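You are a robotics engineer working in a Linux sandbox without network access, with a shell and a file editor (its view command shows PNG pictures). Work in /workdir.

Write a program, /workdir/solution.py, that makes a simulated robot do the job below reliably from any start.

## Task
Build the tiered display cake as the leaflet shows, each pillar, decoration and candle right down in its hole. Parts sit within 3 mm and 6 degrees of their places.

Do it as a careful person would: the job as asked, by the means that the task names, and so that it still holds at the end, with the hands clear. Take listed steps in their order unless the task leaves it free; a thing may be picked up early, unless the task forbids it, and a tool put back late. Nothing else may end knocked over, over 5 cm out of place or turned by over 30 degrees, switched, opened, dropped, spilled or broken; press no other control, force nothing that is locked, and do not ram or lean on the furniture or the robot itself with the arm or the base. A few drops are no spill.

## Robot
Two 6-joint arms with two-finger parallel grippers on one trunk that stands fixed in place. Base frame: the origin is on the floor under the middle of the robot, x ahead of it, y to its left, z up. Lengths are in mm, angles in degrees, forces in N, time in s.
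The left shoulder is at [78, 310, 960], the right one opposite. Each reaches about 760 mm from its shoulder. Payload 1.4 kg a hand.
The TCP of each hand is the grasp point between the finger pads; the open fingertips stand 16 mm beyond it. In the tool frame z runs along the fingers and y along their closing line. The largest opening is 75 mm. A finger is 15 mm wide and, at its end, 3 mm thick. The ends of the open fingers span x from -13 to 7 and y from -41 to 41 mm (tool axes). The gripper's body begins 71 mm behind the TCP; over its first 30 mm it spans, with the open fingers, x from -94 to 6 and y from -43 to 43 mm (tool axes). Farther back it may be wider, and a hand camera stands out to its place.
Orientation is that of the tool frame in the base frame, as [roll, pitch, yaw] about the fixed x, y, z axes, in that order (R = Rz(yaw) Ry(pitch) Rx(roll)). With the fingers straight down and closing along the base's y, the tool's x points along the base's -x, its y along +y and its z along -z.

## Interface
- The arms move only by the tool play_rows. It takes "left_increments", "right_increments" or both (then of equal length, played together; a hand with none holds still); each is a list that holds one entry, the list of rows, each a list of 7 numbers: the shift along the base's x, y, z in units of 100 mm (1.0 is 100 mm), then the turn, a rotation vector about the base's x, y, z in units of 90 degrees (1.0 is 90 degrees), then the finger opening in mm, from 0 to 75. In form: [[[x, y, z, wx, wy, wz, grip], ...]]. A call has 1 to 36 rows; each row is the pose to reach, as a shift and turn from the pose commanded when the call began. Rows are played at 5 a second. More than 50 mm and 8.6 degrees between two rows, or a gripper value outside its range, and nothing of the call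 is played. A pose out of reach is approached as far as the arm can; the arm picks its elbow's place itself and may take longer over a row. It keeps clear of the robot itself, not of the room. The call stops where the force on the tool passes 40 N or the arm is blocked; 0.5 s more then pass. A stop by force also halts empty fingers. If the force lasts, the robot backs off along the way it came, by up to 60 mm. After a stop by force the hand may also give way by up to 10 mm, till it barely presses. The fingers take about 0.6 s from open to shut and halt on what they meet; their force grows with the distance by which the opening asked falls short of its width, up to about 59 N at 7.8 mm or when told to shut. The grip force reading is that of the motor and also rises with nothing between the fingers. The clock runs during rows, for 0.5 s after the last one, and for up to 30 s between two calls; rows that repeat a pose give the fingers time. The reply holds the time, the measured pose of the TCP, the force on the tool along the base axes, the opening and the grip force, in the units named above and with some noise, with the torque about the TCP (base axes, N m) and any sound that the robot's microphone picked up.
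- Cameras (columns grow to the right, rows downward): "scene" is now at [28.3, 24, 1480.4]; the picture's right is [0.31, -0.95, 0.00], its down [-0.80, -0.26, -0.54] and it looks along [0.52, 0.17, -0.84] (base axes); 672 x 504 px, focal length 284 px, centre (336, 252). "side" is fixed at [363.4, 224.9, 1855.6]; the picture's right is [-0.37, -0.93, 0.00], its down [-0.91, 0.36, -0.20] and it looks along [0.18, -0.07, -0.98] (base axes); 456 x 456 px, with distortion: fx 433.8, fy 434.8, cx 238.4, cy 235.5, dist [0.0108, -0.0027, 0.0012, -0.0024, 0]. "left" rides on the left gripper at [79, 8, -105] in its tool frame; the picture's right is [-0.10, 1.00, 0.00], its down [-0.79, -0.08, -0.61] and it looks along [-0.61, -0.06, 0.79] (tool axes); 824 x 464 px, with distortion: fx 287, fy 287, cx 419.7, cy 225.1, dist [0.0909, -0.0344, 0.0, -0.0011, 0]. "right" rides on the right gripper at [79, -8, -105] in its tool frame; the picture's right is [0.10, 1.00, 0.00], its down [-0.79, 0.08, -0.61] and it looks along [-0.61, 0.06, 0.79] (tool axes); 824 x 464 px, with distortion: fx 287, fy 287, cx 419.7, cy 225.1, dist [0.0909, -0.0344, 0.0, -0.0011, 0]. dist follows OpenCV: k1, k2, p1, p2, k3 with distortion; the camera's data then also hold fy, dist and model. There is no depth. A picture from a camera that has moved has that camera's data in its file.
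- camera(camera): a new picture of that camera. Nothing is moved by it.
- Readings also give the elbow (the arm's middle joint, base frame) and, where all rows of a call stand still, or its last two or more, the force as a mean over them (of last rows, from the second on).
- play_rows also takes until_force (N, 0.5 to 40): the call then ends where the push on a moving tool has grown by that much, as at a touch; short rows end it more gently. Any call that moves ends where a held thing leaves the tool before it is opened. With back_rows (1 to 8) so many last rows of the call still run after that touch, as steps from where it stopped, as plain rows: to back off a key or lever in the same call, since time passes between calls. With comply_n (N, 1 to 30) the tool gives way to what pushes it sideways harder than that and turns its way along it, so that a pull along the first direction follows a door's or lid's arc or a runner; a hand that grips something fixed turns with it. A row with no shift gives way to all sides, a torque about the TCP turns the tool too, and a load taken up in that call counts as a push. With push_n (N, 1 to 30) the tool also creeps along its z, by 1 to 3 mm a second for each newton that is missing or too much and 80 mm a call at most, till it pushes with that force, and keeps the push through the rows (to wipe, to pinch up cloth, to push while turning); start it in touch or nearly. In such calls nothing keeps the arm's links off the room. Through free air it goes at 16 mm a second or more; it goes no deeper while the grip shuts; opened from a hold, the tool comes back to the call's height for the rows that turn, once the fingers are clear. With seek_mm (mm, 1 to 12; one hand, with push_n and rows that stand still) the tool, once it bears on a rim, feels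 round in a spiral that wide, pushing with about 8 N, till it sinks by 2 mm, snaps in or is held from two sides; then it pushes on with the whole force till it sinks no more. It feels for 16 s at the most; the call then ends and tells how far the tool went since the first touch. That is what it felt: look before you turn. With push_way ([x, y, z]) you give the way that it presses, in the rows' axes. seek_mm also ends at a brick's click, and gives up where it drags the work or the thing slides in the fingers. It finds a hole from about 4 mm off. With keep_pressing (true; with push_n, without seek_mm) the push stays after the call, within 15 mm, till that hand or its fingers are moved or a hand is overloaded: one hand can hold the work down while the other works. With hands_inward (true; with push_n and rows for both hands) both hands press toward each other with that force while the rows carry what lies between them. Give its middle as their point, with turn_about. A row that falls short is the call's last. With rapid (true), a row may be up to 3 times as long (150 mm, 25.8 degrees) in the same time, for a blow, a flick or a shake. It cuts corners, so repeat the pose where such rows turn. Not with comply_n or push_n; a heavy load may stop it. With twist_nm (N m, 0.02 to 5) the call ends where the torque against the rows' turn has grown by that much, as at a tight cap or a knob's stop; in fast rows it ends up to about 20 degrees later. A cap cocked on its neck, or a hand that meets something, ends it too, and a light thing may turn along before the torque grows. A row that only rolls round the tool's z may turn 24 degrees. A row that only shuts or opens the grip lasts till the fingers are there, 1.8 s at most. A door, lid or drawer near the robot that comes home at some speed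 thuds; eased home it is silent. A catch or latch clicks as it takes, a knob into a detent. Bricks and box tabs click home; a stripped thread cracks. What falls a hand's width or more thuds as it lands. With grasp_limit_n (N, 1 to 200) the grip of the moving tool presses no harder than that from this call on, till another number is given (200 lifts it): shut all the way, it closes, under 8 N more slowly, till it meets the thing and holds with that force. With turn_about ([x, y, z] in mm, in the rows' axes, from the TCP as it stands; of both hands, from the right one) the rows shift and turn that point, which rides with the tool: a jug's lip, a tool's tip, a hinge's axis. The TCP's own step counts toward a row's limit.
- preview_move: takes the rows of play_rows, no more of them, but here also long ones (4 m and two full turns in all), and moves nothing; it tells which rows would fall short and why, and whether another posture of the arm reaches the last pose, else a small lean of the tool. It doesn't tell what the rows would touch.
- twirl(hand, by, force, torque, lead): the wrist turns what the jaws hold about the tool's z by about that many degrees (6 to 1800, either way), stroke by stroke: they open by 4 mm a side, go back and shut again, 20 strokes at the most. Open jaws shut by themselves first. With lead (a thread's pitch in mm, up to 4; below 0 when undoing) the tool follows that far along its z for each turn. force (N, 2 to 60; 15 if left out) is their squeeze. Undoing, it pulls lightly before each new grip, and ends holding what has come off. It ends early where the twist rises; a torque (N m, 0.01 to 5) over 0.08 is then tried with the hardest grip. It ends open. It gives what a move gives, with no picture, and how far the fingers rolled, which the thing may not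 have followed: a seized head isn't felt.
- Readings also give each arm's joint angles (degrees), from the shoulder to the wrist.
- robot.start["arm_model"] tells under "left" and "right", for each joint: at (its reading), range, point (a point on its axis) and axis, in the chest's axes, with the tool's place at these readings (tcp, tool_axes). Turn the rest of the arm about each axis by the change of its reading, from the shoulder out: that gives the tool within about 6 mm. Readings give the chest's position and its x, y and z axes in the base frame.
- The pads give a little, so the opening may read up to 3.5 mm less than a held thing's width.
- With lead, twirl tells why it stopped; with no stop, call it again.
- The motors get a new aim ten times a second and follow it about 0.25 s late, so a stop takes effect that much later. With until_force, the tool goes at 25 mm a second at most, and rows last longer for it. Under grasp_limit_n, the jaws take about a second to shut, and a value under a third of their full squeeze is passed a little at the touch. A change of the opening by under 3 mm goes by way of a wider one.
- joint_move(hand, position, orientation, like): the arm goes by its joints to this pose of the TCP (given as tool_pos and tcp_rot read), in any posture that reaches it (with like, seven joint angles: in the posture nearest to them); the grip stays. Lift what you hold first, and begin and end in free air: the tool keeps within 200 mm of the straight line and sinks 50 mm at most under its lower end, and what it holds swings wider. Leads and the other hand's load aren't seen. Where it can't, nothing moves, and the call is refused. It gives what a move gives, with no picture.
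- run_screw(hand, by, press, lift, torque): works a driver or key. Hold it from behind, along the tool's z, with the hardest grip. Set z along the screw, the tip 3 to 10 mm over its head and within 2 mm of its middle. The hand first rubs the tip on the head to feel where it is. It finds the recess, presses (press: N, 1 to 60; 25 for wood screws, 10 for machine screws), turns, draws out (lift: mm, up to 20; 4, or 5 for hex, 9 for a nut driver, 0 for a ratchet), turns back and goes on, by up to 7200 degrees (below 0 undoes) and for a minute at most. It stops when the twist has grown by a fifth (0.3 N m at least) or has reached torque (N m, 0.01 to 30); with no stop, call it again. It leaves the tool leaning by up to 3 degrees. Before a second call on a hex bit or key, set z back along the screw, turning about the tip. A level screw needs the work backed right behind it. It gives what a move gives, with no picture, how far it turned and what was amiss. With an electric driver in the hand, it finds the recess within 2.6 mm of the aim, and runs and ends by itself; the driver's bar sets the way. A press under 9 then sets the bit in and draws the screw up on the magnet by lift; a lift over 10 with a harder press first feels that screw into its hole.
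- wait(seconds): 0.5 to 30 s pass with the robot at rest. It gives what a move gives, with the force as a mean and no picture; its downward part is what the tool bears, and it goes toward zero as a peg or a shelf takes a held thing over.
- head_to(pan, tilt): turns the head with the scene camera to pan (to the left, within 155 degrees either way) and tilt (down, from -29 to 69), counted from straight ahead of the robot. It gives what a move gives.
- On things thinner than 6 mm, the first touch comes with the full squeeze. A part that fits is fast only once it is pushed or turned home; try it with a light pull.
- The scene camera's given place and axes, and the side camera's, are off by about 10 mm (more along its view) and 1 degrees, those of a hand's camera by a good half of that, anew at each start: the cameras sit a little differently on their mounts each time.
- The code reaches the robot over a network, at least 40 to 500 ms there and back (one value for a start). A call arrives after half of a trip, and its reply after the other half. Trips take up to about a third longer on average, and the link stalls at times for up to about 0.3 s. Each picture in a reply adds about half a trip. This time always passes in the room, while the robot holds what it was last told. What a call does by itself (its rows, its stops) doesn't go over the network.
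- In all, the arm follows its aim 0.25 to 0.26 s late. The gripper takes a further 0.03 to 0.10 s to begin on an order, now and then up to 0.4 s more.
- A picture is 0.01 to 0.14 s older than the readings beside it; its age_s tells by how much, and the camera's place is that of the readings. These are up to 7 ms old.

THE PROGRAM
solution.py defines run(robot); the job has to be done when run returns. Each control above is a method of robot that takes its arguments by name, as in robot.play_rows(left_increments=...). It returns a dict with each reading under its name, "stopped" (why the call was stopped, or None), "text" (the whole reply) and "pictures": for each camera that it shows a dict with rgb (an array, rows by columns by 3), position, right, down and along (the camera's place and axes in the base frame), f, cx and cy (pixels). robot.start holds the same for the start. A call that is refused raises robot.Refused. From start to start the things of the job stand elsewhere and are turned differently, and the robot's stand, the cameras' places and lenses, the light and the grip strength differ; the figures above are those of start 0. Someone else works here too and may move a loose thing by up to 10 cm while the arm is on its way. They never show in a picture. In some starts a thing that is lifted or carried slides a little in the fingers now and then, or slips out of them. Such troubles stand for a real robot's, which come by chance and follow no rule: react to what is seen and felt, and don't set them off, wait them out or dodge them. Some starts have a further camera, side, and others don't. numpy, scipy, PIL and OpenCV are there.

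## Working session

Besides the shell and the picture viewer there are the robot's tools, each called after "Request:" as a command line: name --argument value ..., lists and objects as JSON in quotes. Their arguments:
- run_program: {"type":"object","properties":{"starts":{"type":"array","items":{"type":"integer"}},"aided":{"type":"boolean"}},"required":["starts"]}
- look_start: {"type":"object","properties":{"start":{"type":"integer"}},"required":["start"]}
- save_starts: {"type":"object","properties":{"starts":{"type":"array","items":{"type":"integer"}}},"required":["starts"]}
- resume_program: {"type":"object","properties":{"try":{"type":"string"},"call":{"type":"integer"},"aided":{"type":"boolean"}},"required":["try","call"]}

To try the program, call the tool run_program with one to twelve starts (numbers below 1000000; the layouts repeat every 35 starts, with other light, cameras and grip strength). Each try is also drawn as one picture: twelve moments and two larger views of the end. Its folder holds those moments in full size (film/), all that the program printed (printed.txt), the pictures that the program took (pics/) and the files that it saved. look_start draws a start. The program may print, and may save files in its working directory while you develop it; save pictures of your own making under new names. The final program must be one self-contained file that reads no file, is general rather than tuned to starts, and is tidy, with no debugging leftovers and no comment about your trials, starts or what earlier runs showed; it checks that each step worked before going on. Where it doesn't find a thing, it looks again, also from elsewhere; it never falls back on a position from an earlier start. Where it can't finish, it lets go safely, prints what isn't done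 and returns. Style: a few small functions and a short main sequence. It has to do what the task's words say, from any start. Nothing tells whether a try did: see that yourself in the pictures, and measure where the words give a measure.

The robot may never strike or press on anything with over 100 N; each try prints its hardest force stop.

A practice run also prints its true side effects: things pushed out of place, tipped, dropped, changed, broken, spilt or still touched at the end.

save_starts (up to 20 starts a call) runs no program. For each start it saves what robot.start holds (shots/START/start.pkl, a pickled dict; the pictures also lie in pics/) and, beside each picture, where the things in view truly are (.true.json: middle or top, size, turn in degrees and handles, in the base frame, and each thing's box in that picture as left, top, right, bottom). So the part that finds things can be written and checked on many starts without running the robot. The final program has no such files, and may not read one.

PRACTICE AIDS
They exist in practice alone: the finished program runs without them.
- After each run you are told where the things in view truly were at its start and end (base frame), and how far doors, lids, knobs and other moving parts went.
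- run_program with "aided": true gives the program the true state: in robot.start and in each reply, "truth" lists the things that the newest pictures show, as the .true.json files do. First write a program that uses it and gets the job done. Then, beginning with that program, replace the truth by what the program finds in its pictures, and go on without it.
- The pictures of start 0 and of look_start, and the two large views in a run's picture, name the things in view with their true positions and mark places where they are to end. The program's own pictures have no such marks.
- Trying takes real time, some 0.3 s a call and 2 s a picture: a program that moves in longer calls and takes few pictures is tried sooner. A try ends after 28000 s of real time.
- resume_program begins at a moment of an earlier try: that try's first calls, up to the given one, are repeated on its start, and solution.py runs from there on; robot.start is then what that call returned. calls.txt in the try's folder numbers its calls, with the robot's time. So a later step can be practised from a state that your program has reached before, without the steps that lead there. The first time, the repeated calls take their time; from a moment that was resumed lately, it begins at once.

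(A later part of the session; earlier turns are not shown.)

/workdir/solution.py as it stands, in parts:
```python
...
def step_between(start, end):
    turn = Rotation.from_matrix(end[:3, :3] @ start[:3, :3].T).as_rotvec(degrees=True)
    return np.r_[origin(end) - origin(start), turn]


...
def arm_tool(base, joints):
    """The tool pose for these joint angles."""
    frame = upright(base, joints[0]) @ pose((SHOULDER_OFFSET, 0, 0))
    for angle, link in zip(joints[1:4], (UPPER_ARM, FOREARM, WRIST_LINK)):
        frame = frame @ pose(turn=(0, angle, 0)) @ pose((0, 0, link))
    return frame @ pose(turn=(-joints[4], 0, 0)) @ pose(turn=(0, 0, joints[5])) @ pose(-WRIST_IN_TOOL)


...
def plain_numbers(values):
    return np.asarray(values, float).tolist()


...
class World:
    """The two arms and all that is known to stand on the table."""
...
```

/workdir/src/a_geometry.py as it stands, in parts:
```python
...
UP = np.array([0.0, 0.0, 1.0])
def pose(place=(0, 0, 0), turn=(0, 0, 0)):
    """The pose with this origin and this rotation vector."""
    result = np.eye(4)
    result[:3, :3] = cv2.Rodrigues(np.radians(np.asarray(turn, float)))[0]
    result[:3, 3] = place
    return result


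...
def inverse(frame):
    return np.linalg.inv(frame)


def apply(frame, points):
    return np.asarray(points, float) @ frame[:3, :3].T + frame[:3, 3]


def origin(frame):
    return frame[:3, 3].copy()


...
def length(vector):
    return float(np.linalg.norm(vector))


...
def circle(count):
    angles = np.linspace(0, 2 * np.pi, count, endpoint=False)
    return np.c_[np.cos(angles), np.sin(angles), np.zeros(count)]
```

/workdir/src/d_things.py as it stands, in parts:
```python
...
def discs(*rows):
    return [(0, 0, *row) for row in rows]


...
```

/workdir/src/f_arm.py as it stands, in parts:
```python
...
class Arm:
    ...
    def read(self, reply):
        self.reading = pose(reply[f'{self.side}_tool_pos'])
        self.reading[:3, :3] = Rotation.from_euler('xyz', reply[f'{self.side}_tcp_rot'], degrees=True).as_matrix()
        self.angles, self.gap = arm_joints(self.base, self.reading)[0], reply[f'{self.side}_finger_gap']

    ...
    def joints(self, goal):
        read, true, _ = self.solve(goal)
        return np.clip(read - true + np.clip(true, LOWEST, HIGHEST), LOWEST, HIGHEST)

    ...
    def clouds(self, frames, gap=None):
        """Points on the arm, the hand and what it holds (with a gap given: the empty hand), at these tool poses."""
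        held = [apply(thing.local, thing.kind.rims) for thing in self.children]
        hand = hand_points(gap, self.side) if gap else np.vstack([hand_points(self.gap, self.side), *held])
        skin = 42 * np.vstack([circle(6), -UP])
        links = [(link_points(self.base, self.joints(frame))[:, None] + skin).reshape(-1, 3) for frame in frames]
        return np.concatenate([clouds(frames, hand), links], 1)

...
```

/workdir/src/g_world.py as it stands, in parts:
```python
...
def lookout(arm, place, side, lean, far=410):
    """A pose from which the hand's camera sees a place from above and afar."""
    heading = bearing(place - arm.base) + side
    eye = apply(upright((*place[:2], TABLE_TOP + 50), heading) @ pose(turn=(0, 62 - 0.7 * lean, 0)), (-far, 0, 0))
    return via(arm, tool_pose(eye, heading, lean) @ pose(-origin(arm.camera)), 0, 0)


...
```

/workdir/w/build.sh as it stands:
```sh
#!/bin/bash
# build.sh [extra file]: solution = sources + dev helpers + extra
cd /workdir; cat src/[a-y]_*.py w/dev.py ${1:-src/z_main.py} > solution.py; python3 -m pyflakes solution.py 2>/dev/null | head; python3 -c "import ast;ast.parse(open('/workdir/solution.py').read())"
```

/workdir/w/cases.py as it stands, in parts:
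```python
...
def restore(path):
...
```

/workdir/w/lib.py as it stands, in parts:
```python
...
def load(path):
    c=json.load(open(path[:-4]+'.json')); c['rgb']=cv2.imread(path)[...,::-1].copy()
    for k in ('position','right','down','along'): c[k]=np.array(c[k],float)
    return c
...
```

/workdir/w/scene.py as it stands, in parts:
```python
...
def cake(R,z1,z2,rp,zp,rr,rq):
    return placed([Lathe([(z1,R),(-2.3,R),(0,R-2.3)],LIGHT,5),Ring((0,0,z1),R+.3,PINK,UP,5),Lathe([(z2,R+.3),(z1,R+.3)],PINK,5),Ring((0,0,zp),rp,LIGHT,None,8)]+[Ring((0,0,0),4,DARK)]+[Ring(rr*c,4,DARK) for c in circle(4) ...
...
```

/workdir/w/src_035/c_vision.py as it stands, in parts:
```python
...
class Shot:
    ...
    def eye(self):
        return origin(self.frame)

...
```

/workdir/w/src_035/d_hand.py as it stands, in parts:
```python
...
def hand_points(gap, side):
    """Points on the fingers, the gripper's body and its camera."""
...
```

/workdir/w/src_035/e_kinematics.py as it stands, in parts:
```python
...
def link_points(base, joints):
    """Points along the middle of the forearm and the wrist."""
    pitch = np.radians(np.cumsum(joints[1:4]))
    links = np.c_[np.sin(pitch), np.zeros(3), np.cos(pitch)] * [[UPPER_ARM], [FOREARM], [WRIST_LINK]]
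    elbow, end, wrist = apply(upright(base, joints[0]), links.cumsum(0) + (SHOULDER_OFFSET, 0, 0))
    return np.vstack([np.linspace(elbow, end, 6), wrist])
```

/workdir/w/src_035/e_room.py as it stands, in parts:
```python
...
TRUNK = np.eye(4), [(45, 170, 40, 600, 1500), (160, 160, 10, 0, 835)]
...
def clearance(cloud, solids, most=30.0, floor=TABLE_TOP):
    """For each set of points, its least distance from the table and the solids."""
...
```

```bash
cd /workdir; cat src/d_hand.py src/d_things.py; cat w/x_drop.py | sed -n '/DROP/,$p' | head -70
```

```text
# ---------------------------------------------------------------- the hand
# In the tool frame; y counts outward from a finger's pad.

FINGER_BACK = [(6.1, 0, 15.8), (6.3, 2.6, 16), (6.4, 7.5, -11.3), (6.5, 23.5, -49.4)]
FINGER_PAD = [(6.1, 0, 15.8), (-4.7, 0, 16.2), (-16.6, 0, 2.1), (-44.6, 0, -37.8)]
FINGER_SOLIDS = [
    [(7, -0.4, 16.8), (7, 3.4, 16.8), (-5.3, -0.4, 16.8), (-5.3, 3.4, 16.8),
     (7, -0.4, -11.3), (7, 8.3, -11.3), (-27, -0.4, -11.3), (-27, 8.3, -11.3)],
    [(7, -0.4, -11.3), (7, 8.3, -11.3), (-27, -0.4, -11.3), (-27, 8.3, -11.3),
     (7, -0.4, -54), (7, 26.5, -54), (-59, -0.4, -54), (-59, 26.5, -54)],
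    [(x, y, z) for x, z in ((7, -54), (-59, -54), (7, -71), (-94, -71)) for y in (-0.4, 26.5)]]
PALM = box_corners((-94, 9), (-50, 50), (-60, -105))
TIP = np.array([6.3, 0.0, 16.0])        # the lowest point of leaning fingers


def on_finger(points, side, gap):
    return (np.array(points, float) + (0, gap / 2, 0)) * (1, side, 1)


def finger_edges(gap):
    edges = []
    for side in (-1, 1):
        back, pad = on_finger(FINGER_BACK, side, gap), on_finger(FINGER_PAD, side, gap)
        edges += [(back[0], back[1], (1, 0, 1))]
        edges += [(a, b, (0, side, 0)) for a, b in zip(back[1:], back[2:])]
        edges += [(a, b, (0, -side, 0)) for a, b in zip(pad, pad[1:])]
    return placed([Edges(edges, DARK, 1.0)])


def hand_solids(gap):
    return placed([Block(on_finger(solid, side, gap)) for solid in FINGER_SOLIDS for side in (-1, 1)] + [Block(PALM)])


def box_points(spans, spacing):
    """Points on the faces of a box."""
    points = box_corners(*(np.linspace(*span, 2 + int((span[1] - span[0]) / spacing)) for span in spans))
    return points[((points == points.min(0)) | (points == points.max(0))).any(1)]


def hand_points(gap, side):
    """Points on the fingers, the gripper's body and its camera."""
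    finger = []
    for z in (16, 13, 10, 6, 2, -3, -8, -14, -20, -27, -35, -44, -53, -62):
        far = np.interp(z, (-71, -53, -37.8, 2.1, 16), (-94, -57, -44.6, -16.6, -4.7))
        thick = np.interp(z, (-53, -11.3, 16), (25, 7.5, 2.6))
        finger += [(x, y, z) for x in np.linspace(6.4, far, 5) for y in (0, thick)] + [(6.4, thick / 2, z)]
    y = 8 if side == 'left' else -8
    return np.vstack([on_finger(finger, 1, gap), on_finger(finger, -1, gap),
                      box_points(((-97, 9), (-46, 46), (-101, -61)), 20),
                      box_points(((-77, -11), (-33, 33), (-200, -101)), 30),
                      box_points(((64, 98), (y - 17, y + 17), (-127, -91)), 14),
                      np.linspace((0, y, -135), (70, y, -115), 7)])


def camera_on_tool(picture, stated, gap):
    """The hand camera's true pose on the tool, from where it sees the open fingers."""
    shot, model = Shot(picture, stated), finger_edges(gap)
    fits = [fit(shot, model, pose(depth * stated[:3, 2]), spread(7, 0.5, 0.5), search=40,
                reaches=(14, 10, 7, 5, 3, 2, 2)) for depth in (0, -8, 8)]
    best = max(fits, key=lambda found: found.share)
    return inverse(best.frame) @ stated, best.share

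# ---------------------------------------------------------------- the things
# A thing's origin is where it rests on its parent; a tier's or rack's is in the middle of its top.

TABLE_TOP = 740.0


@dataclass(eq=False)
class Kind:
    name: str
    model: list                     # what is seen of it
    solids: list                    # rounded prisms: half depth, half width, radius, bottom, top
    stand: float = 0.0              # height of its origin when it stands on the table
    peg: float = 0.0                # how far it sinks into its place
    bore: float = 0.0               # the radius of its hole
    grip: float = 0.0               # height at which it is held
    width: float = 0.0              # its width there
    pinch: tuple = (-1, 0, 7)       # where that point lies in the tool frame
    period: float = 0.0             # the turn after which it looks the same; 0 if it is round
    squeeze: float = 18.0           # N
    weight: float = 0.0
    places: dict = field(default_factory=dict)      # where other kinds go in it
    repeats: tuple = ()             # the shifts after which it looks much the same

    @property
    def bottom(self):
        return min(solid[3] for solid in self.solids)

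    @property
    def top(self):
        return max(solid[4] for solid in self.solids)

    @property
    def rims(self):
        return np.vstack([circle(12) * (radius + depth, radius + width, 0) + z * UP
                          for depth, width, radius, *heights in self.solids for z in heights])

    @property
    def colour(self):
        return self.model[0][0].colour


def round_about(radius, height=0.0, start=0.0):
    return [apply(upright(height * UP, start + turn), (radius, 0, 0)) for turn in (0, 90, 180, 270)]


def holes(places, radius):
    return [Ring((x, y, 0), radius, DARK) for x, y, _ in places]


def discs(*rows):
    return [(0, 0, *row) for row in rows]


def stem(long, colour):
    return Lathe([(-long, 0.8), (3.5 - long, 2.6), (0, 2.6)], colour, 1.0)


def heart_shape():
    t = np.linspace(2 * np.pi, 0, 56, endpoint=False)
    across = 22 * np.sin(t) ** 3
    high = 31.6 + 1.375 * (13 * np.cos(t) - 5 * np.cos(2 * t) - 2 * np.cos(3 * t) - np.cos(4 * t))
    return [(Slab(np.c_[across, high], -3, 3, GOLD, 1.5), pose(turn=np.ones(3) * 120 / np.sqrt(3)))]


def rack(name, height, places):
    corners = [(55, -125), (55, 125), (-55, 125), (-55, -125)]
    shapes = [Slab(corners, -height, 0, WOOD, 4)]
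    shapes += [hole for part, spots in places.items() for hole in holes(spots, part.bore)]
    return Kind(name, placed(shapes), [(55, 125, 0, -height, 0)], stand=height, period=360, places=places,
                repeats=(pose((0, -50, 0)), pose((0, 50, 0))))


BELL = Kind('bell', placed([Lathe([(0, 16.6), (2, 16.6), (8, 12.3), (24, 10.6), (29.2, 8.7), (32, 2.5), (34, 2.5),
                                   (37, 3.8), (41.5, 1.5)], GOLD), stem(23.5, GOLD)]),
            discs((3, -24, 0), (16.6, 0, 5), (12.3, 5, 30), (4, 30, 42)), peg=24, bore=3.8, grip=22, width=22)
PILLAR = Kind('pillar', placed([Lathe([(-32, 2.2), (-26, 5), (0, 5), (0, 11.5), (3.8, 11.5), (8, 8.4), (47.5, 8.4),
                                       (55, 11.5), (60, 11.5)], WHITE), Ring((0, 0, 60), 6.8, DARK)]),
              discs((5, -32, 0), (11.5, 0, 6), (8.4, 6, 51), (11.5, 51, 60)), peg=32, bore=5.8, grip=54, width=22.5)
ROSE = Kind('rose', placed([Lathe([(0, 7.6), (4, 13.1), (10, 15.2), (17.3, 16.5), (17.5, 11.5), (21, 11.3), (23.5, 5)],
                                  RED, 2.2), stem(23.5, GREEN)]),
            discs((3, -24, 0), (15.5, 0, 18), (10, 18, 23)), peg=24, bore=3.8, grip=14, width=30, pinch=(1, 0, 10))
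CANDLE = Kind('candle', placed([Lathe([(0, 4), (63, 4), (66, 1.5)], PURPLE), Lathe([(0, 4), (0.3, 4)], PURPLE, 0.6)]),
              discs((4, 0, 68)), peg=10, bore=4.7, grip=52, width=8)
HOLDER = Kind('candle holder', placed([Lathe([(0, 7.4), (11, 9), (14, 9)], TEAL), stem(16, TEAL)]),
              discs((3, -16, 0), (9, 0, 14)), peg=16, bore=3.6, grip=12, width=17, pinch=(2.5, 0, 11),
              places={CANDLE: [(0, 0, 4)]})
HEART = Kind('heart', heart_shape() + placed([Lathe([(0, 7.4), (2.5, 7.4)], GOLD), stem(20, GOLD)]),
             discs((3, -20, 0), (7.4, 0, 22)) + [(0, 19, 3, 22, 48)], peg=20, bore=3.8, grip=37, width=44, period=180)
SMALL_TIER = Kind('small tier', placed([Lathe([(-34.4, 28), (-2.4, 28), (0, 25.6)], LIGHT, 2.5),
                                        Ring((0, 0, -34.4), 28, PINK, UP, 2.5),
                                        Lathe([(-42.8, 28.2), (-34.4, 28.2)], PINK, 2.5), *holes([(0, 0, 0)], 3.8)]),
                  discs((28, -45, 0)), stand=45, peg=30, grip=-8, width=56, pinch=(1, 0, 11), squeeze=25, weight=0.3,
                  places={HEART: [(0, 0, 0)]})
PINK_TIER = Kind('pink tier', placed([Lathe([(-53, 58), (-2.4, 58), (0, 55.6)], PINK, 3),
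                                      Lathe([(0, 6.5), (28, 6.5), (30, 5)], (-0.3, 1, 0.3)),
                                      Lathe([(-60, 67.5), (-58, 67.5)], LIGHT, 6), *holes(round_about(43), 3.6)]),
                 discs((53, -73.4, -61), (68, -61, -56), (58, -56, 0), (6.5, 0, 30)), stand=73.4, peg=12.4, grip=18,
                 width=13, period=90, squeeze=45, weight=1.4, places={HOLDER: round_about(43), SMALL_TIER: [(0, 0, 45)]})
LARGE_TIER = Kind('large tier', placed([Lathe([(-49.2, 97), (-2.3, 97), (0, 94.7)], LIGHT, 5),
                                        Ring((0, 0, -49.2), 97.3, PINK, UP, 5),
                                        Lathe([(-63.8, 97.3), (-49.2, 97.3)], PINK, 5),
                                        Ring((0, 0, -70.8), 118, LIGHT, None, 8),
                                        *holes([(0, 0, 0), *round_about(76)], 4), *holes(round_about(46.7, 0, 45), 6.1)]),
                  discs((118, -82, -70), (98, -70, 0)), stand=82, period=90,
                  places={BELL: [(0, 0, 0)], PILLAR: round_about(46.7, 0, 45), ROSE: round_about(76),
                          PINK_TIER: [(0, 0, 121)]})
HIGH_RACK = rack('high rack', 42, {PILLAR: [(28, y, 0) for y in (-50, 0, 50, 100)],
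                                   ROSE: [(-28, y, 0) for y in (-50, 0, 50, 100)], BELL: [(-28, -100, 0)]})
LOW_RACK = rack('low rack', 26, {CANDLE: [(28, y, -20) for y in (50, 0, -50, -100)],
                                 HOLDER: [(-28, y, 0) for y in (50, 0, -50, -100)], HEART: [(0, 100, 0)]})


class Thing:
    """A thing stands on the table, or rides on its parent: another thing or a hand."""

    def __init__(self, kind, frame=np.eye(4), parent=None):
        self.kind, self.parent, self.children = kind, None, []
        self.source = None          # the parent and the pose that it was taken from
        self.put(frame, parent)

    @property
    def frame(self):
        return self.parent.frame @ self.local if self.parent else self.local

    @property
    def root(self):
        return self.lineage()[-1]

    @property
    def sunk(self):
        """How far it has to be lifted to come free."""
        return max(self.kind.peg, -self.local[2, 3]) if self.parent else 0.0

    def put(self, frame, parent):
        if self.parent:
            self.parent.children.remove(self)
        if parent:
            parent.children.append(self)
        self.parent = parent
        self.correct(frame)

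    def family(self, but=()):
        return [self] + [member for child in self.children if child not in but for member in child.family(but)]

    def lineage(self):
        return [self] + (self.parent.lineage() if self.parent else [])

    def correct(self, frame):
        self.local = inverse(self.parent.frame) @ frame if self.parent else frame


def model_of(things, seen_from=np.eye(4)):
    return [entry for thing in things for entry in moved(thing.kind.model, inverse(seen_from) @ thing.frame)]


def full_rack(kind):
    result = Thing(kind)
    for part, places in kind.places.items():
        for place in places:
            Thing(part, pose(place), result)
    return result

_ARMED = [None]; _RNG = np.random.default_rng(1); DROP = {PILLAR: 3, ROSE: 3}
_travel, _line_up = travel, line_up
def _drop(arm, path):
    part = arm.children[0]; _ARMED[0] = None
    arm.follow(path); arm.grip(min(75, arm.gap + 25)); arm.robot.wait(seconds=1.5); LOG('DROP', part.kind.name, origin(part.frame)); part.put(part.frame, None); raise Fallen(part)
def travel(world, arm, goal, margin=18.0):
    if arm.children and _ARMED[0] is not None and _ARMED[0] < 0.8:
        follow = arm.follow
        def cut(path, *a):
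            del arm.follow; _drop(arm, path[:max(1, int(len(path) * _ARMED[0] / 0.8))])
        arm.follow = cut
    return _travel(world, arm, goal, margin)
def line_up(world, plan, eyes):
    _line_up(world, plan, eyes)
    if _ARMED[0] is not None: _drop(plan.arm, [plan.arm.frame])
def run(robot):
    global _RNG
    world = START(robot); _RNG = np.random.default_rng(int(abs(world.left.reading[0, 3]) * 1000))
    world.things or persist(world, prepare, tries=2)
    for kind in LEAFLET:
        for k, (parent, spot) in enumerate(places_to_fill(world, kind)):
            _ARMED[0] = _RNG.random() if k < DROP.get(kind, 0) else None
            ok = persist(world, install, kind, parent, spot, tries=4)
            LOG('RESULT', kind.name, ok); CHECK(world, kind.name)
            if not ok: persist(world, finish, tries=4)
            if kind is BELL and ok: persist(world, draw_near)
        if kind is [*DROP][-1] or (kind is BELL and not ok): break
    report(world); CHECK(world, 'END')
```

```bash
cd /workdir/w; ./build.sh >/dev/null; cat lib.py | head -30; cat > t1.py <<'E'
from cases import *
np.set_printoptions(suppress=True,precision=1,linewidth=200)
for f in ('state0022.pkl','state0043.pkl'):
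    W=restore('/workdir/runs/036_start78/'+f)
    a=W.left; print(a.angles, origin(a.reading), a.bias, link_points(a.base,a.angles)[[0,5,6]])
    g=lookout(a,origin(W.cake.frame),0,55); print(origin(g), a.joints(g), link_points(a.base,a.joints(g))[[0,5,6]], clearance(a.clouds([g]),[TRUNK]))
W=restore('/workdir/runs/036_start77/state0206.pkl'); a=W.right; print(a.angles, origin(a.reading), a.bias, link_points(a.base,a.angles)[[0,5,6]])
E
python3 t1.py
```

```text
import glob,json,pickle,sys,os,time
_src=''.join(open(f).read() for f in sorted(glob.glob('/workdir/src/[a-y]_*.py')))
exec(compile(_src,'src','exec'),globals())
from scipy.optimize import least_squares
np.set_printoptions(suppress=True,linewidth=200,precision=2)
def load(path):
    c=json.load(open(path[:-4]+'.json')); c['rgb']=cv2.imread(path)[...,::-1].copy()
    for k in ('position','right','down','along'): c[k]=np.array(c[k],float)
    return c
def draw(shot,pts,box=None,sc=3,cols=((0,255,0),(255,0,255),(0,255,255),(255,255,0)),rot=True,label=None):
    """pts: list of pixel arrays; box in upright coordinates"""
    im=np.clip(shot.rgb,0,255).astype(np.uint8)[...,::-1]
    if rot: im=im[::-1,::-1]; pts=[shot.size-1-p for p in pts]
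    if box is None:
        a=np.vstack(pts); box=[*np.maximum(a.min(0)-15,0).astype(int),*np.minimum(a.max(0)+15,shot.size).astype(int)]
    im=cv2.resize(np.ascontiguousarray(im[box[1]:box[3],box[0]:box[2]]),None,fx=sc,fy=sc,interpolation=cv2.INTER_CUBIC)
    for k,p in enumerate(pts):
        for u in (p-box[:2]+.5)*sc-.5: cv2.circle(im,tuple(int(v) for v in np.round(u*8)),8 if sc>=2 else 5,cols[k%len(cols)],-1,cv2.LINE_AA,3)
    if label: cv2.putText(im,str(label),(3,14),0,0.5,(0,255,255),1)
    return im
def sheet(ims,out='/workdir/w/a.png',width=1800):
    rows=[[]]; w=0
    for i in ims:
        i=i[:,:width]
        if w+i.shape[1]>width: rows.append([]); w=0
        rows[-1].append(i); w+=i.shape[1]
    R=[]
    for r in rows:
        h=max(i.shape[0] for i in r); x=np.hstack([np.pad(i,((0,h-i.shape[0]),(0,0),(0,0))) for i in r]); R.append(x)
    W=max(x.shape[1] for x in R)
[-11.2 -51.4 137.1  41.2   2.5  -2. ] [287.8 260.8 964.4] [ 0.   0.   0.  -0.7  0.4  0.2] [[-122.9  336.2 1124.5]
 [ 123.9  287.4 1143.7]
 [ 182.   275.9 1099.3]]
[285.8 259.3 958.4] [-10.9 -53.7 140.1  39.4   2.   -1.9] [[-129.4  336.4 1116.2]
 [ 117.9  288.9 1132.3]
 [ 176.9  277.6 1089.1]] [30.]
[-10.9 -52.3 139.   39.4   2.   -1.9] [288.  260.4 959.3] [ 0.   0.   0.  -0.7  0.5  0.2] [[-125.6  335.7 1121.3]
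 [ 121.7  288.1 1136.2]
 [ 180.5  276.8 1092.7]]
[287.6 258.3 958.4] [-10.9 -53.1 140.   38.9   1.9  -1.8] [[-127.6  336.2 1118.6]
 [ 119.7  288.5 1132.3]
 [ 178.7  277.1 1089.1]] [30.]
[73.7 65.6 15.8 86.2 -1.6 -2.2] [211.5 196.3 862.7] [0.  0.  0.  0.5 1.3 3.4] [[ 133.   -50.  1069. ]
 [ 202.9  189.5 1106.8]
 [ 207.3  204.8 1034.6]]
```

```bash
cd /workdir/w; cat > x_probe.py <<'E'

def run(robot):
    world = World(robot); rng = np.random.default_rng(0); out = []
    print(robot.start['arm_model']['left'])
    for n in range(700):
        arm = world.left if n % 4 else world.right
        s = 1 if arm is world.left else -1
        if n % 2:
            j = np.array([s * rng.uniform(-70, 50), rng.uniform(-65, -20), rng.uniform(120, 150), rng.uniform(0, 90), rng.uniform(-40, 40), rng.uniform(-60, 60)])
        else:
            j = np.array([s * rng.uniform(-90, -20), rng.uniform(-50, 70), rng.uniform(15, 145), rng.uniform(-30, 95), rng.uniform(-50, 50), rng.uniform(-60, 60)])
        goal = arm_tool(arm.base, j)
        if goal[2, 3] < 760: continue
        row = plain_numbers([*step_between(arm.command, goal) / np.repeat([100, 90], 3), 75])
        try: text = robot.preview_move(**{f'{arm.side}_increments': [[row]]})['text']
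        except robot.Refused as e: text = 'REFUSED ' + str(e)
        out.append((arm.side, j, text))
        if n < 12: print(arm.side, j.round(), text)
    pickle.dump(out, open('probe.pkl', 'wb'))
E
./build.sh x_probe.py || ./build.sh /workdir/w/x_probe.py; tail -5 ../solution.py; cat build.sh
```

```text
    if not RESUME: return World(robot)
    import io
    class U(pickle.Unpickler):
        def persistent_load(s,i): return robot if i[0]=='robot' else _KINDS()[i[1]] if i[0]=='kind' else globals()[i[1]]
    _C[0],W=U(io.BytesIO(base64.b64decode(RESUME))).load(); return W
#!/bin/bash
# build.sh [extra file]: solution = sources + dev helpers + extra
cd /workdir; cat src/[a-y]_*.py w/dev.py ${1:-src/z_main.py} > solution.py; python3 -m pyflakes solution.py 2>/dev/null | head; python3 -c "import ast;ast.parse(open('/workdir/solution.py').read())"cat: x_probe.py: No such file or directory
```

```bash
cd /workdir; w/build.sh w/x_probe.py; tail -3 solution.py
```

```text
        out.append((arm.side, j, text))
        if n < 12: print(arm.side, j.round(), text)
    pickle.dump(out, open('probe.pkl', 'wb'))
```

Request:
run_program --starts '[0]'

```text
start 0: the program ran to its end; ended at 237 s after 659 calls; force stops 0; side effects: none; picture: runs/037_start0/film.png
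truly, at the start (base frame, mm): large cake tier middle [548.0, 180.0, 781.0], turned -94.0 degrees; cake pillar middle [504.0, 609.0, 796.0], turned -92.0 degrees; sugar rose middle [448.0, 611.0, 781.0], turned -92.0 degrees; candle holder middle [478.0, -231.0, 765.0], turned -91.0 degrees; cake candle middle [534.0, -232.0, 780.0], turned -91.0 degrees; cake pillar middle [503.0, 559.0, 796.0], turned -92.0 degrees; sugar rose middle [447.0, 561.0, 781.0], turned -92.0 degrees; candle holder middle [479.0, -181.0, 765.0], turned -91.0 degrees; cake candle middle [535.0, -182.0, 780.0], turned -91.0 degrees; cake pillar middle [501.0, 509.0, 796.0], turned -92.0 degrees; sugar rose middle [445.0, 511.0, 781.0], turned -92.0 degrees; candle holder middle [480.0, -131.0, 765.0], turned -91.0 degrees; cake candle middle [536.0, -132.0, 780.0], turned -91.0 degrees; cake pillar middle [500.0, 459.0, 796.0], turned -92.0 degrees; sugar rose middle [444.0, 461.0, 781.0], turned -92.0 degrees; candle holder middle [481.0, -81.0, 765.0], turned -91.0 degrees
truly, at the end (base frame, mm): large cake tier middle [548.0, 180.0, 781.0], turned -94.0 degrees; cake pillar middle [504.0, 609.0, 796.0], turned -92.0 degrees; sugar rose middle [448.0, 611.0, 781.0], turned -92.0 degrees; candle holder middle [478.0, -231.0, 765.0], turned -91.0 degrees; cake candle middle [534.0, -232.0, 780.0], turned -91.0 degrees; cake pillar middle [503.0, 559.0, 796.0], turned -92.0 degrees; sugar rose middle [447.0, 561.0, 781.0], turned -92.0 degrees; candle holder middle [479.0, -181.0, 765.0], turned -91.0 degrees; cake candle middle [535.0, -182.0, 780.0], turned -91.0 degrees; cake pillar middle [501.0, 509.0, 796.0], turned -92.0 degrees; sugar rose middle [445.0, 511.0, 781.0],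 turned -92.0 degrees; candle holder middle [480.0, -131.0, 765.0], turned -91.0 degrees; cake candle middle [536.0, -132.0, 780.0], turned -91.0 degrees; cake pillar middle [500.0, 459.0, 796.0], turned -92.0 degrees; sugar rose middle [444.0, 461.0, 781.0], turned -92.0 degrees; candle holder middle [481.0, -81.0, 765.0], turned -91.0 degrees
{'at': [-28.95, 5.57, 0.0, 90.19, 84.07, 90.35, -28.8], 'range': [[-148.0, 173.0], [-88.0, 118.0], [0.0, 0.0], [2.0, 175.0], [-88.0, 88.0], [2.0, 178.0], [-118.0, 118.0]], 'point': [[60.0, 300.0, -40.9], [77.5, 309.7, 0.0], [77.5, 309.7, 0.0], [99.9, 322.1, 262.8], [318.5, 443.0, 297.9], [353.2, 462.2, 224.0], [318.7, 443.4, 188.6]], 'axis': [[0.0, 0.0, -1.0], [-0.4841, 0.875, 0.0], [0.0, 0.0, 0.0], [-0.4841, 0.875, 0.0], [-0.4841, 0.875, 0.0], [0.875, 0.4841, 0.0029], [0.0004, -0.0068, 1.0]], 'slides': [False, False, False, False, False, False, False], 'tcp': [274.6, 444.1, 57.6], 'tool_axes': [[-1.0, -0.0027, 0.0004], [-0.0027, 1.0, 0.0068], [-0.0004, 0.0068, -1.0]]}
right [ 45. -18.  20. -28.  31.  50.] right hand would fall short: row 1 (row 1: joint 4 at its end (1 is at the shoulder); short by 744.0 mm and 156.0 degrees; another posture of the arm reaches the last pose)
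left [  3. -32. 136.  84.  25. -60.] left hand would fall short: row 1 (row 1: the arm would meet the robot's body; short by 76.0 mm and 22.0 degrees; no clear posture reaches the last pose from here)
left [-30. -46. 110.  -8.  36.   5.] every row is in reach
left [-34. -46. 121.  11.  14.  18.] every row is in reach
right [ 47.  -4. 145.  93.  19.  18.] right hand would fall short: row 1 (row 1: joint 4 at its end (1 is at the shoulder); short by 279.0 mm and 49.0 degrees; no clear posture reaches the last pose from here)
left [ 13. -47. 124.  65.   2. -23.] every row is in reach
left [  1. -50. 132.  80. -22.  15.] left hand would fall short: row 1 (row 1: the arm would meet the robot's body; short by 52.0 mm and 7.0 degrees; no clear posture reaches the last pose from here; it does with the tool turned by [-12.0, 24.0, -14.0] degrees about the base axes)
left [-30. -58. 134.  72. -22. -54.] every row is in reach
left [-62. -26.  27.  43. -20.  21.] left hand would fall short: row 1 (row 1: joint 4 at its end (1 is at the shoulder); short by 621.0 mm and 151.0 degrees; another posture of the arm reaches the last pose)
left [-46. -23. 131.   9.  10.  51.] every row is in reach
```

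```bash
cd /workdir/w; cat > t1.py <<'E'
from cases import *
import matplotlib; matplotlib.use('Agg'); import matplotlib.pyplot as plt
E
python3 t1.py 2>&1 | tail -1; cat > t1.py <<'E'
from cases import *
D=pickle.load(open('/workdir/runs/037_start0/probe.pkl','rb'))
rows=[]
for side,j,t in D:
    k='ok' if 'every row' in t else 'body' if "robot's body" in t else 'other' if 'other arm' in t else 'x'
    j=j.copy()
    if side=='right': j[[0,4,5]]*=-1
    noclear='no clear' in t
    rows.append((k,j,noclear))
from collections import Counter; print(Counter((r[0],r[2]) for r in rows))
base=np.array([60,300,960.])
for k,j,nc in sorted(rows,key=lambda r:r[1][2]):
    if k=='body' and nc:
        L=link_points(base,j); T=arm_tool(base,j)
        print(k,j.round(),'wrist',(L[6]-base).round(),'tcp',(origin(T)-base).round())
E
python3 t1.py | cut -c1-130 | awk 'NR<3 || NR%2==0' | head -70
```

```text
ModuleNotFoundError: No module named 'matplotlib'
Counter({('ok', False): 405, ('body', True): 141, ('x', False): 65, ('other', True): 19, ('body', False): 16, ('x', True): 10, ('o
body [-86.  17.  17.  24.   8.  50.] wrist [  23. -302.  500.] tcp [  92. -447.  560.]
body [-82.  48.  60.  56. -49. -24.] wrist [  69. -471.   27.] tcp [ -69. -478.  -77.]
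body [-62.  54.  72.  80.  -8.   9.] wrist [ 192. -356.  -61.] tcp [ 125. -263. -190.]
body [-72.  34.  82.  53.  -7.  -3.] wrist [ 127. -389.   36.] tcp [ 101. -385. -134.]
body [-90.  41.  96.  88. -43.   9.] wrist [   2. -310.  -40.] tcp [-107. -189.  -96.]
body [-74.  40.  99.  61. -42. -18.] wrist [  93. -319.  -56.] tcp [ -45. -278. -151.]
body [-24.  47. 106.  77.  16.  17.] wrist [ 248. -108.  -92.] tcp [ 136.    5. -159.]
body [-84.  29. 108.  17.  29.  11.] wrist [  36. -351.  -20.] tcp [ 126. -366. -166.]
body [-90.  22. 113.  -7. -26. -35.] wrist [   1. -355.   19.] tcp [ -94. -442.  -95.]
body [-88.  39. 118.  91.  46. -38.] wrist [   9. -217.  -56.] tcp [105. -76. -75.]
body [-89. -33. 120.  12.  -6.  53.] wrist [   4. -200.  225.] tcp [  25. -363.  175.]
body [-19. -27. 122.  79.  35. -29.] wrist [150. -51. 138.] tcp [153.  32. -13.]
body [-27. -21. 124.  77.   4.   4.] wrist [152. -78. 116.] tcp [120. -44. -49.]
body [-37.  65. 125.  72.   3. -28.] wrist [ 114.  -85. -148.] tcp [ -31.    7. -132.]
body [-16. -45. 127.  64.  28.  -6.] wrist [119. -34. 162.] tcp [186.  24.  14.]
body [ 13. -46. 127.  89. -21.  19.] wrist [ 91.  21. 148.] tcp [ 86. -27. -17.]
body [-44. -43. 128.  79. -35.  18.] wrist [ 79. -76. 143.] tcp [  18. -137.   -7.]
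body [-18. -43. 129.  84. -24.  33.] wrist [100. -33. 139.] tcp [ 78. -74. -26.]
body [ -2. -52. 129.  69.  39.   4.] wrist [ 99.  -3. 160.] tcp [138. 103.  30.]
body [-17. -63. 130.  82.   8. -48.] wrist [ 54. -16. 156.] tcp [110. -43.  -4.]
body [ 33. -31. 130.  84.  29. -13.] wrist [109.  71. 113.] tcp [ 27. 103. -35.]
body [-64. -32. 131.  75.  -7.  22.] wrist [  60. -125.  111.] tcp [  46. -105.  -59.]
body [-35. -61. 131.  79. -38.  45.] wrist [ 53. -37. 151.] tcp [  50. -129.    5.]
body [  1. -50. 132.  80. -22.  15.] wrist [ 91.   2. 135.] tcp [100. -49. -29.]
body [-81. -16. 133.  87.  45. -59.] wrist [  22. -141.   73.] tcp [100. -49. -49.]
body [-79.   6. 133.  58.  14.  38.] wrist [  36. -188.    2.] tcp [  86.  -97. -136.]
body [-53. -64. 133.  69.   9. -21.] wrist [ 41. -54. 152.] tcp [  99. -113.    1.]
body [-52. -55. 134.  77.  12. -27.] wrist [ 51. -65. 134.] tcp [ 84. -82. -34.]
body [-29.   7. 134.  66. -42.  45.] wrist [157. -87.   2.] tcp [  35. -119. -115.]
body [ 26. -35. 135.  80.  -5. -30.] wrist [105.  51. 100.] tcp [ 89.   2. -64.]
body [ 39. -31. 135.  76. -40.  20.] wrist [100.  81.  92.] tcp [128. -18. -46.]
body [-84. -11. 136.  29.  40.  -5.] wrist [  21. -209.   50.] tcp [ 126. -217.  -86.]
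body [ 32. -34. 136.  75. -20.  21.] wrist [104.  66.  93.] tcp [101.  13. -71.]
body [  3. -32. 136.  84.  25. -60.] wrist [113.   6.  89.] tcp [ 66.  40. -73.]
body [-42.  50. 137.  60.   1.  30.] wrist [  93.  -83. -109.] tcp [ -15.   48. -139.]
body [-36. -32. 137.  81.  -4. -11.] wrist [ 93. -69.  85.] tcp [ 33. -50. -75.]
body [-17. -47. 138.  62.  32.  11.] wrist [108. -33. 111.] tcp [158.  52. -30.]
body [-10. -45. 138.  77. -17. -28.] wrist [ 96. -18. 101.] tcp [ 75. -82. -57.]
body [-61. -26. 139.  69.  29. -18.] wrist [  65. -118.   66.] tcp [103. -45. -85.]
body [ 11. -39. 139.  81. -26. -42.] wrist [99. 19. 89.] tcp [ 86. -86. -47.]
body [-78.  20. 140.  60. -48.  -9.] wrist [  32. -148.  -47.] tcp [-115.  -76. -101.]
body [ 36. -28. 140.  86.  34.  30.] wrist [86. 62. 69.] tcp [-39. 109. -39.]
body [-49. -28. 140.  85.  10. -33.] wrist [ 70. -82.  66.] tcp [ 20. -13. -84.]
body [-34. -32. 141.  83.  21. -13.] wrist [ 86. -59.  71.] tcp [ 54.  25. -76.]
body [ 30. -31. 141.  82.  26. -39.] wrist [92. 54. 69.] tcp [  9.  61. -82.]
body [-14. -49. 141.  73. -29. -55.] wrist [ 89. -21.  91.] tcp [  69. -132.  -39.]
body [ -1. -61. 142.  85.  18.  12.] wrist [56. -1. 97.] tcp [ 53.  58. -64.]
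body [-36. -28. 142.  64.  -3.   4.] wrist [106. -76.  57.] tcp [  73.  -59. -111.]
body [ -4. -27. 142.  90. -13.   2.] wrist [98. -7. 60.] tcp [-14. -34. -68.]
body [-39.  18. 142.  22.  49. -10.] wrist [ 143. -115.  -60.] tcp [ 181.    9. -173.]
body [ 44. -27. 142.  69.  22. -49.] wrist [87. 85. 53.] tcp [  34.   78. -111.]
body [-37.   2. 143.  24. -34.  58.] wrist [ 151. -114.  -15.] tcp [ 121. -169. -176.]
body [-59. -60. 143.  43.  28. -15.] wrist [ 52. -87. 119.] tcp [ 161. -136.   -5.]
body [ 48. -27. 143.  80.  11. -17.] wrist [70. 78. 53.] tcp [ -0.  26. -95.]
body [-18. -52. 144.  86.   6.  13.] wrist [ 63. -21.  81.] tcp [ 36.  17. -85.]
body [-64. -45. 144.  41. -37. -16.] wrist [  57. -117.   92.] tcp [ -21. -210.  -30.]
body [ -4. -46. 144.  87.  26.   8.] wrist [72. -5. 73.] tcp [ 21.  77. -69.]
body [-62. -30. 145.  36. -16. -27.] wrist [  72. -135.   60.] tcp [  34. -204.  -94.]
body [-56. -35. 145.  75.  -7. -34.] wrist [ 56. -82.  57.] tcp [  -8.  -65. -101.]
body [  1. -21. 145.  83.   2. -51.] wrist [101.   2.  40.] tcp [  3. -29. -98.]
body [  2. -42. 145.  59. -20.  52.] wrist [113.   5.  69.] tcp [140. -19. -99.]
body [-17. -20. 146.  56. -24.  23.] wrist [126. -39.  27.] tcp [  68.  -77. -130.]
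body [-58. -43. 146.  89. -13. -12.] wrist [ 37. -59.  63.] tcp [-42. -20. -85.]
body [ 44. -40. 147.  62.  13. -44.] wrist [77. 75. 57.] tcp [  73.   84. -114.]
body [ -9. -22. 147.  85. -25.  40.] wrist [ 90. -15.  37.] tcp [-26. -42. -87.]
body [ 12. -48. 147.  74.  28. -47.] wrist [78. 17. 63.] tcp [  57.   64. -101.]
body [-16. -29. 148.  81.  24. -21.] wrist [ 85. -24.  41.] tcp [ 12.  53. -95.]
body [ 34. -49. 148.  84.  24. -12.] wrist [55. 38. 60.] tcp [-19.  58. -94.]
body [-23. -49. 148.  77.  30.  21.] wrist [ 68. -29.  59.] tcp [ 76.  72. -80.]
```

```bash
cd /workdir/w; cat > t1.py <<'E'
from cases import *
D=pickle.load(open('/workdir/runs/037_start0/probe.pkl','rb'))
rows=[]
class A: pass
for side,j,t in D:
    k='ok' if 'every row' in t else 'body' if "robot's body" in t and 'no clear' in t else None
    if k is None: continue
    base=np.array([60,300. if side=='left' else -300,960.])
    T=arm_tool(base,j); skin = 42 * np.vstack([circle(6), -UP])
    P=np.vstack([apply(T,hand_points(75,side)),(link_points(base,j)[:,None]+skin).reshape(-1,3)])
    if side=='right': P[:,1]*=-1
    rows.append((k=='body',P,j))
for j in ([-11.2,-51.4,137.1,41.2,2.5,-2.],[-10.9,-53.7,140.1,39.4,2.,-1.9]):
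    base=np.array([60,300.,960]); j=np.array(j);T=arm_tool(base,j); rows.append((j[2]>139,np.vstack([apply(T,hand_points(75,'left')),(link_points(base,j)[:,None]+skin).reshape(-1,3)]),j))
y=np.array([r[0] for r in rows]); C=np.array([r[1] for r in rows])
t=clearance(C,[TRUNK],200,floor=0)
print('trunk: ok min',np.sort(t[~y])[:12],'body n with trunk<0',(t[y]<0).sum(),y.sum())
best=[]
for x0 in (40,60,80):
  for lo,hi in product((600,850,900),(960,980,1000,1020,1040)):
    d=clearance(C,[(inverse(pose((x0,300,0))),[(0,0,40,lo,hi)])],200,floor=0)
    m=t>5
    err=min(((((d<th)!=y)&m).sum(),th) for th in range(-20,80,2))
    best.append((err,x0,lo,hi,d[-2:]))
for b in sorted(best,key=lambda b:b[0])[:6]: print(b)
(e,th),x0,lo,hi,_=min(best,key=lambda b:b[0])
d=clearance(C,[(inverse(pose((x0,300,0))),[(0,0,40,lo,hi)])],200,floor=0)
for r,dd,tt in zip(rows,d,t):
    if tt>5 and (dd<th)!=r[0]: print(r[0],r[2].round(),dd.round(),tt.round())
E
python3 t1.py
```

```text
trunk: ok min [-84.14 -83.79 -82.86 -82.66 -79.56 -76.14 -72.53 -63.58 -61.34 -60.82 -60.05 -57.42] body n with trunk<0 89 142
((np.int64(5), 10), 60, 600, 1000, array([30.76, 28.  ]))
((np.int64(5), 10), 60, 850, 1000, array([30.76, 28.  ]))
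((np.int64(5), 30), 40, 600, 980, array([50.43, 47.68]))
((np.int64(5), 30), 40, 850, 980, array([50.43, 47.68]))
((np.int64(5), 36), 40, 900, 980, array([50.43, 47.68]))
((np.int64(6), 10), 60, 900, 1000, array([30.76, 28.  ]))
True [  2. -42. 145.  59. -20.  52.] 28.0 49.0
True [ 50.  42.  89.  94.   9. -10.] 132.0 11.0
True [ 24.  47. 106.  77. -16. -17.] 56.0 53.0
False [ -2. -51. 124.  85. -24.  35.] -2.0 46.0
True [-11. -54. 140.  39.   2.  -2.] 28.0 52.0
```

```bash
cd /workdir/w; cat >> t1.py <<'E'
print('---')
P=C[~y].reshape(-1,3)
for z in range(700,1500,50):
    s=P[(P[:,2]>=z)&(P[:,2]<z+50)]
    out=[]
    for y0 in range(-50,400,50):
        q=s[(s[:,1]>=y0)&(s[:,1]<y0+50)&(s[:,0]>-60)]
        out.append('%4d'%q[:,0].min() if len(q) else '   .')
    print(z,*out)
E
python3 t1.py | sed -n '/---/,$p'
```

```text
---
700    .    .  264    .  241    .  292    .    .
750  580  240  177  179  187  248  264  341    .
800  232  202  206  188  182  164  240  215  178
850  150  160  176  129   95  109  128  114  101
900   95   84   51   22   31   77  114  104   51
950   64   19   30   -8    0   77   94   70   28
1000    9   27   -3  -11  -53  -31    7    0  -42
1050    7    6    8  -45  -55  -59  -59  -59  -57
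1100   35   24   32  -50  -58  -59  -59  -59  -59
1150   11   33   30  -59  -58  -59  -59  -59  -59
1200   27   35   37   41  -17  -41  -58  -55  -56
1250   37   30    5   19   18   30  -11  -40  -41
1300   53   48   25   34   28   21  -26  -47  -26
1350   59   59   23   32   53   31  -13  -34  -13
1400   54   49   32   43   43   59    0  -21    0
1450   87   67   37   46   39   53   40   38    .
```

View /workdir/runs/036_start77/film.png

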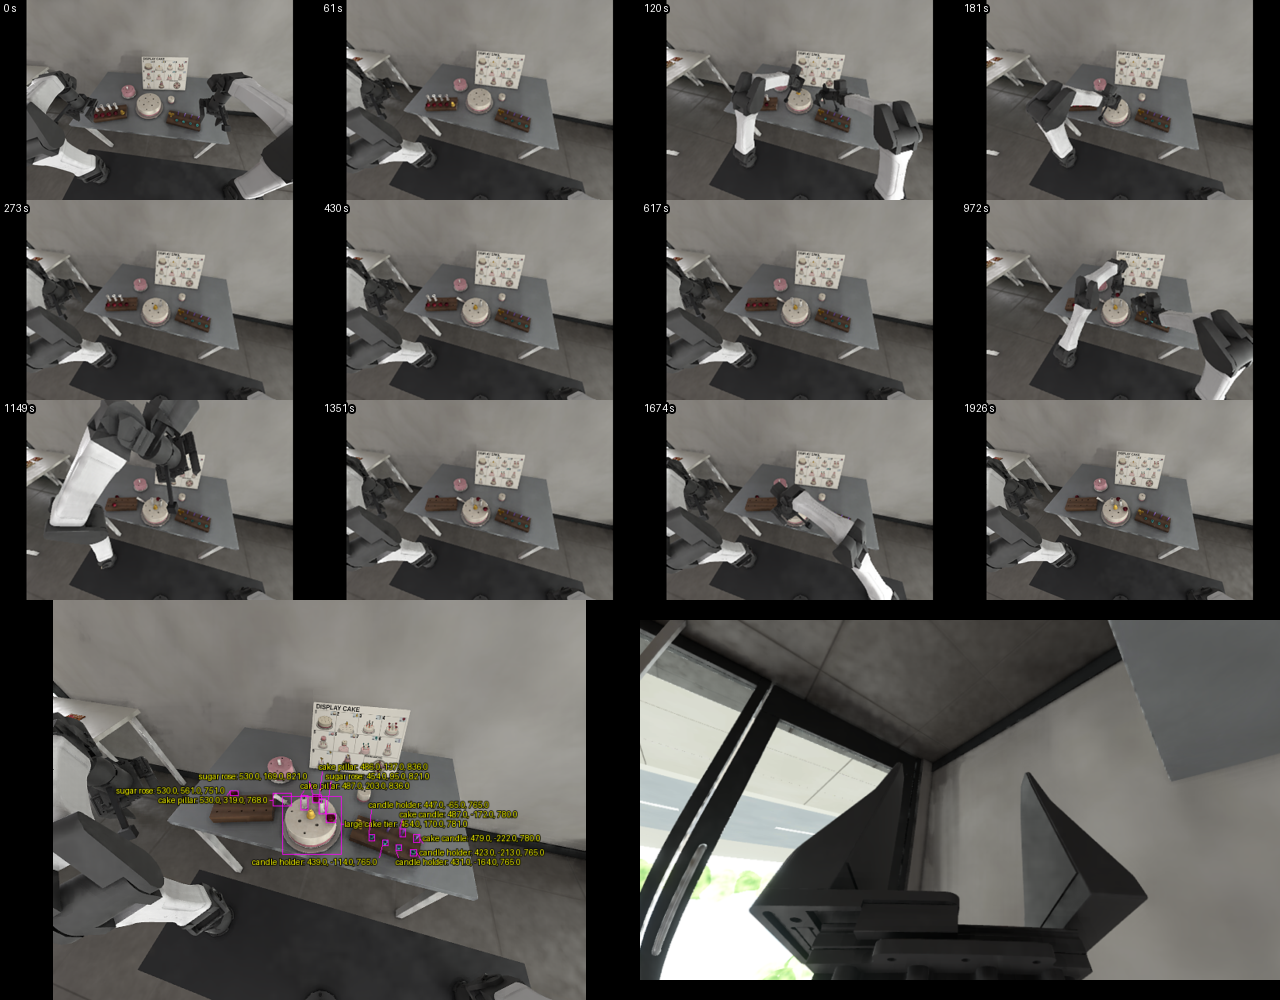

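```bash
cd /workdir/w; cat > t2.py <<'E'
exec(open('t1.py').read().split("t=clearance")[0])
cam=np.array([length(apply(arm_tool(np.array([60,300,960.]),r[2]*([1]*6)),(79,0,-105))-(60,300,960)) for r in rows])
def body(p):
    md,mw,bd,bt,sr,st=p
    return [(np.eye(4),[(md,mw,30,600,1500),(bd,300,30,0,bt),(160,160,10,0,835)])]+[(pose((-60,s,0)),discs((sr,bt,st))) for s in (-300,300)]
res=[]
for p in product((0,15,30),(20,50,80),(40,60),(880,920),(50,60),(1000,1015)):
    d=clearance(C,body(p),200,floor=0)
    res.append(((d[y]>10).sum(),(d[~y]<10).sum(),p))
for r in sorted(res,key=lambda r:3*r[0]+r[1])[:10]: print(r)
p=(15,50,60,920,60,1000); d=clearance(C,body(p),200,floor=0)
for r,dd,c in zip(rows,d,cam):
    if r[0] and dd>5: print(r[2].round(),dd.round(),c.round())
print((d[~y]<10).sum(),(~y).sum())
E
python3 t2.py; cd ..; grep -l "fallen\|slipped\|thud" runs/0{24,25,26,27,28,29,30,31,32,33,34,35}_*/log.txt; ls -d runs/0{24,25,26,27,28,29,30,31,32,33,34,35}_* | wc -l;  grep -H "thud" runs/0{24,25,26,27,28,29,30,31,32,33,34,35}_*/log.txt | cut -c1-100; grep -n TRUNK src/*.py
```

```text
(np.int64(3), np.int64(22), (0, 20, 60, 880, 60, 1000))
(np.int64(5), np.int64(17), (0, 20, 40, 920, 50, 1000))
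(np.int64(3), np.int64(23), (0, 20, 40, 920, 60, 1000))
(np.int64(6), np.int64(15), (0, 20, 60, 880, 50, 1000))
(np.int64(4), np.int64(22), (0, 20, 40, 880, 60, 1000))
(np.int64(5), np.int64(19), (0, 20, 60, 880, 50, 1015))
(np.int64(3), np.int64(26), (0, 20, 60, 880, 60, 1015))
(np.int64(5), np.int64(20), (0, 50, 40, 920, 50, 1000))
(np.int64(3), np.int64(26), (0, 50, 40, 920, 60, 1000))
(np.int64(3), np.int64(26), (0, 50, 60, 880, 60, 1000))
[  2. -42. 145.  59. -20.  52.] 8.0 107.0
[-39.  18. 142.  22.  49. -10.] 8.0 131.0
[ 50.  42.  89.  94.   9. -10.] 11.0 206.0
[ 24.  47. 106.  77. -16. -17.] 53.0 169.0
[-11. -54. 140.  39.   2.  -2.] 8.0 97.0
39 406
runs/024_start7/log.txt
runs/033_start60/log.txt
runs/033_start61/log.txt
runs/035_start76/log.txt
79
runs/024_start7/log.txt:SOUND 21 heard: thud
runs/033_start60/log.txt:SOUND 405 heard: thud
runs/033_start61/log.txt:SOUND 1080 heard: thud
src/e_room.py:4:TRUNK = np.eye(4), [(45, 170, 40, 600, 1500), (160, 160, 10, 0, 835)]
src/g_world.py:196:    return solids_of(world.standing()) + world.other(arm).solids() + [TRUNK]
src/h_plan.py:48:    solids = solids_of(others) + [TRUNK]
src/j_place.py:35:    clear = ((clearance(cloud, solids_of(world.standing()) + [(inverse(hovering), kind.solids), TRUNK], 40) > 30)
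src/k_shift.py:45:        room = clearance(arm.clouds(frames), [TRUNK], floor=0).min()grep: runs/025_*/log.txt: No such file or directory
grep: runs/027_*/log.txt: No such file or directory
grep: runs/029_*/log.txt: No such file or directory
grep: runs/030_*/log.txt: No such file or directory
grep: runs/025_*/log.txt: No such file or directory
grep: runs/027_*/log.txt: No such file or directory
grep: runs/029_*/log.txt: No such file or directory
grep: runs/030_*/log.txt: No such file or directory
```

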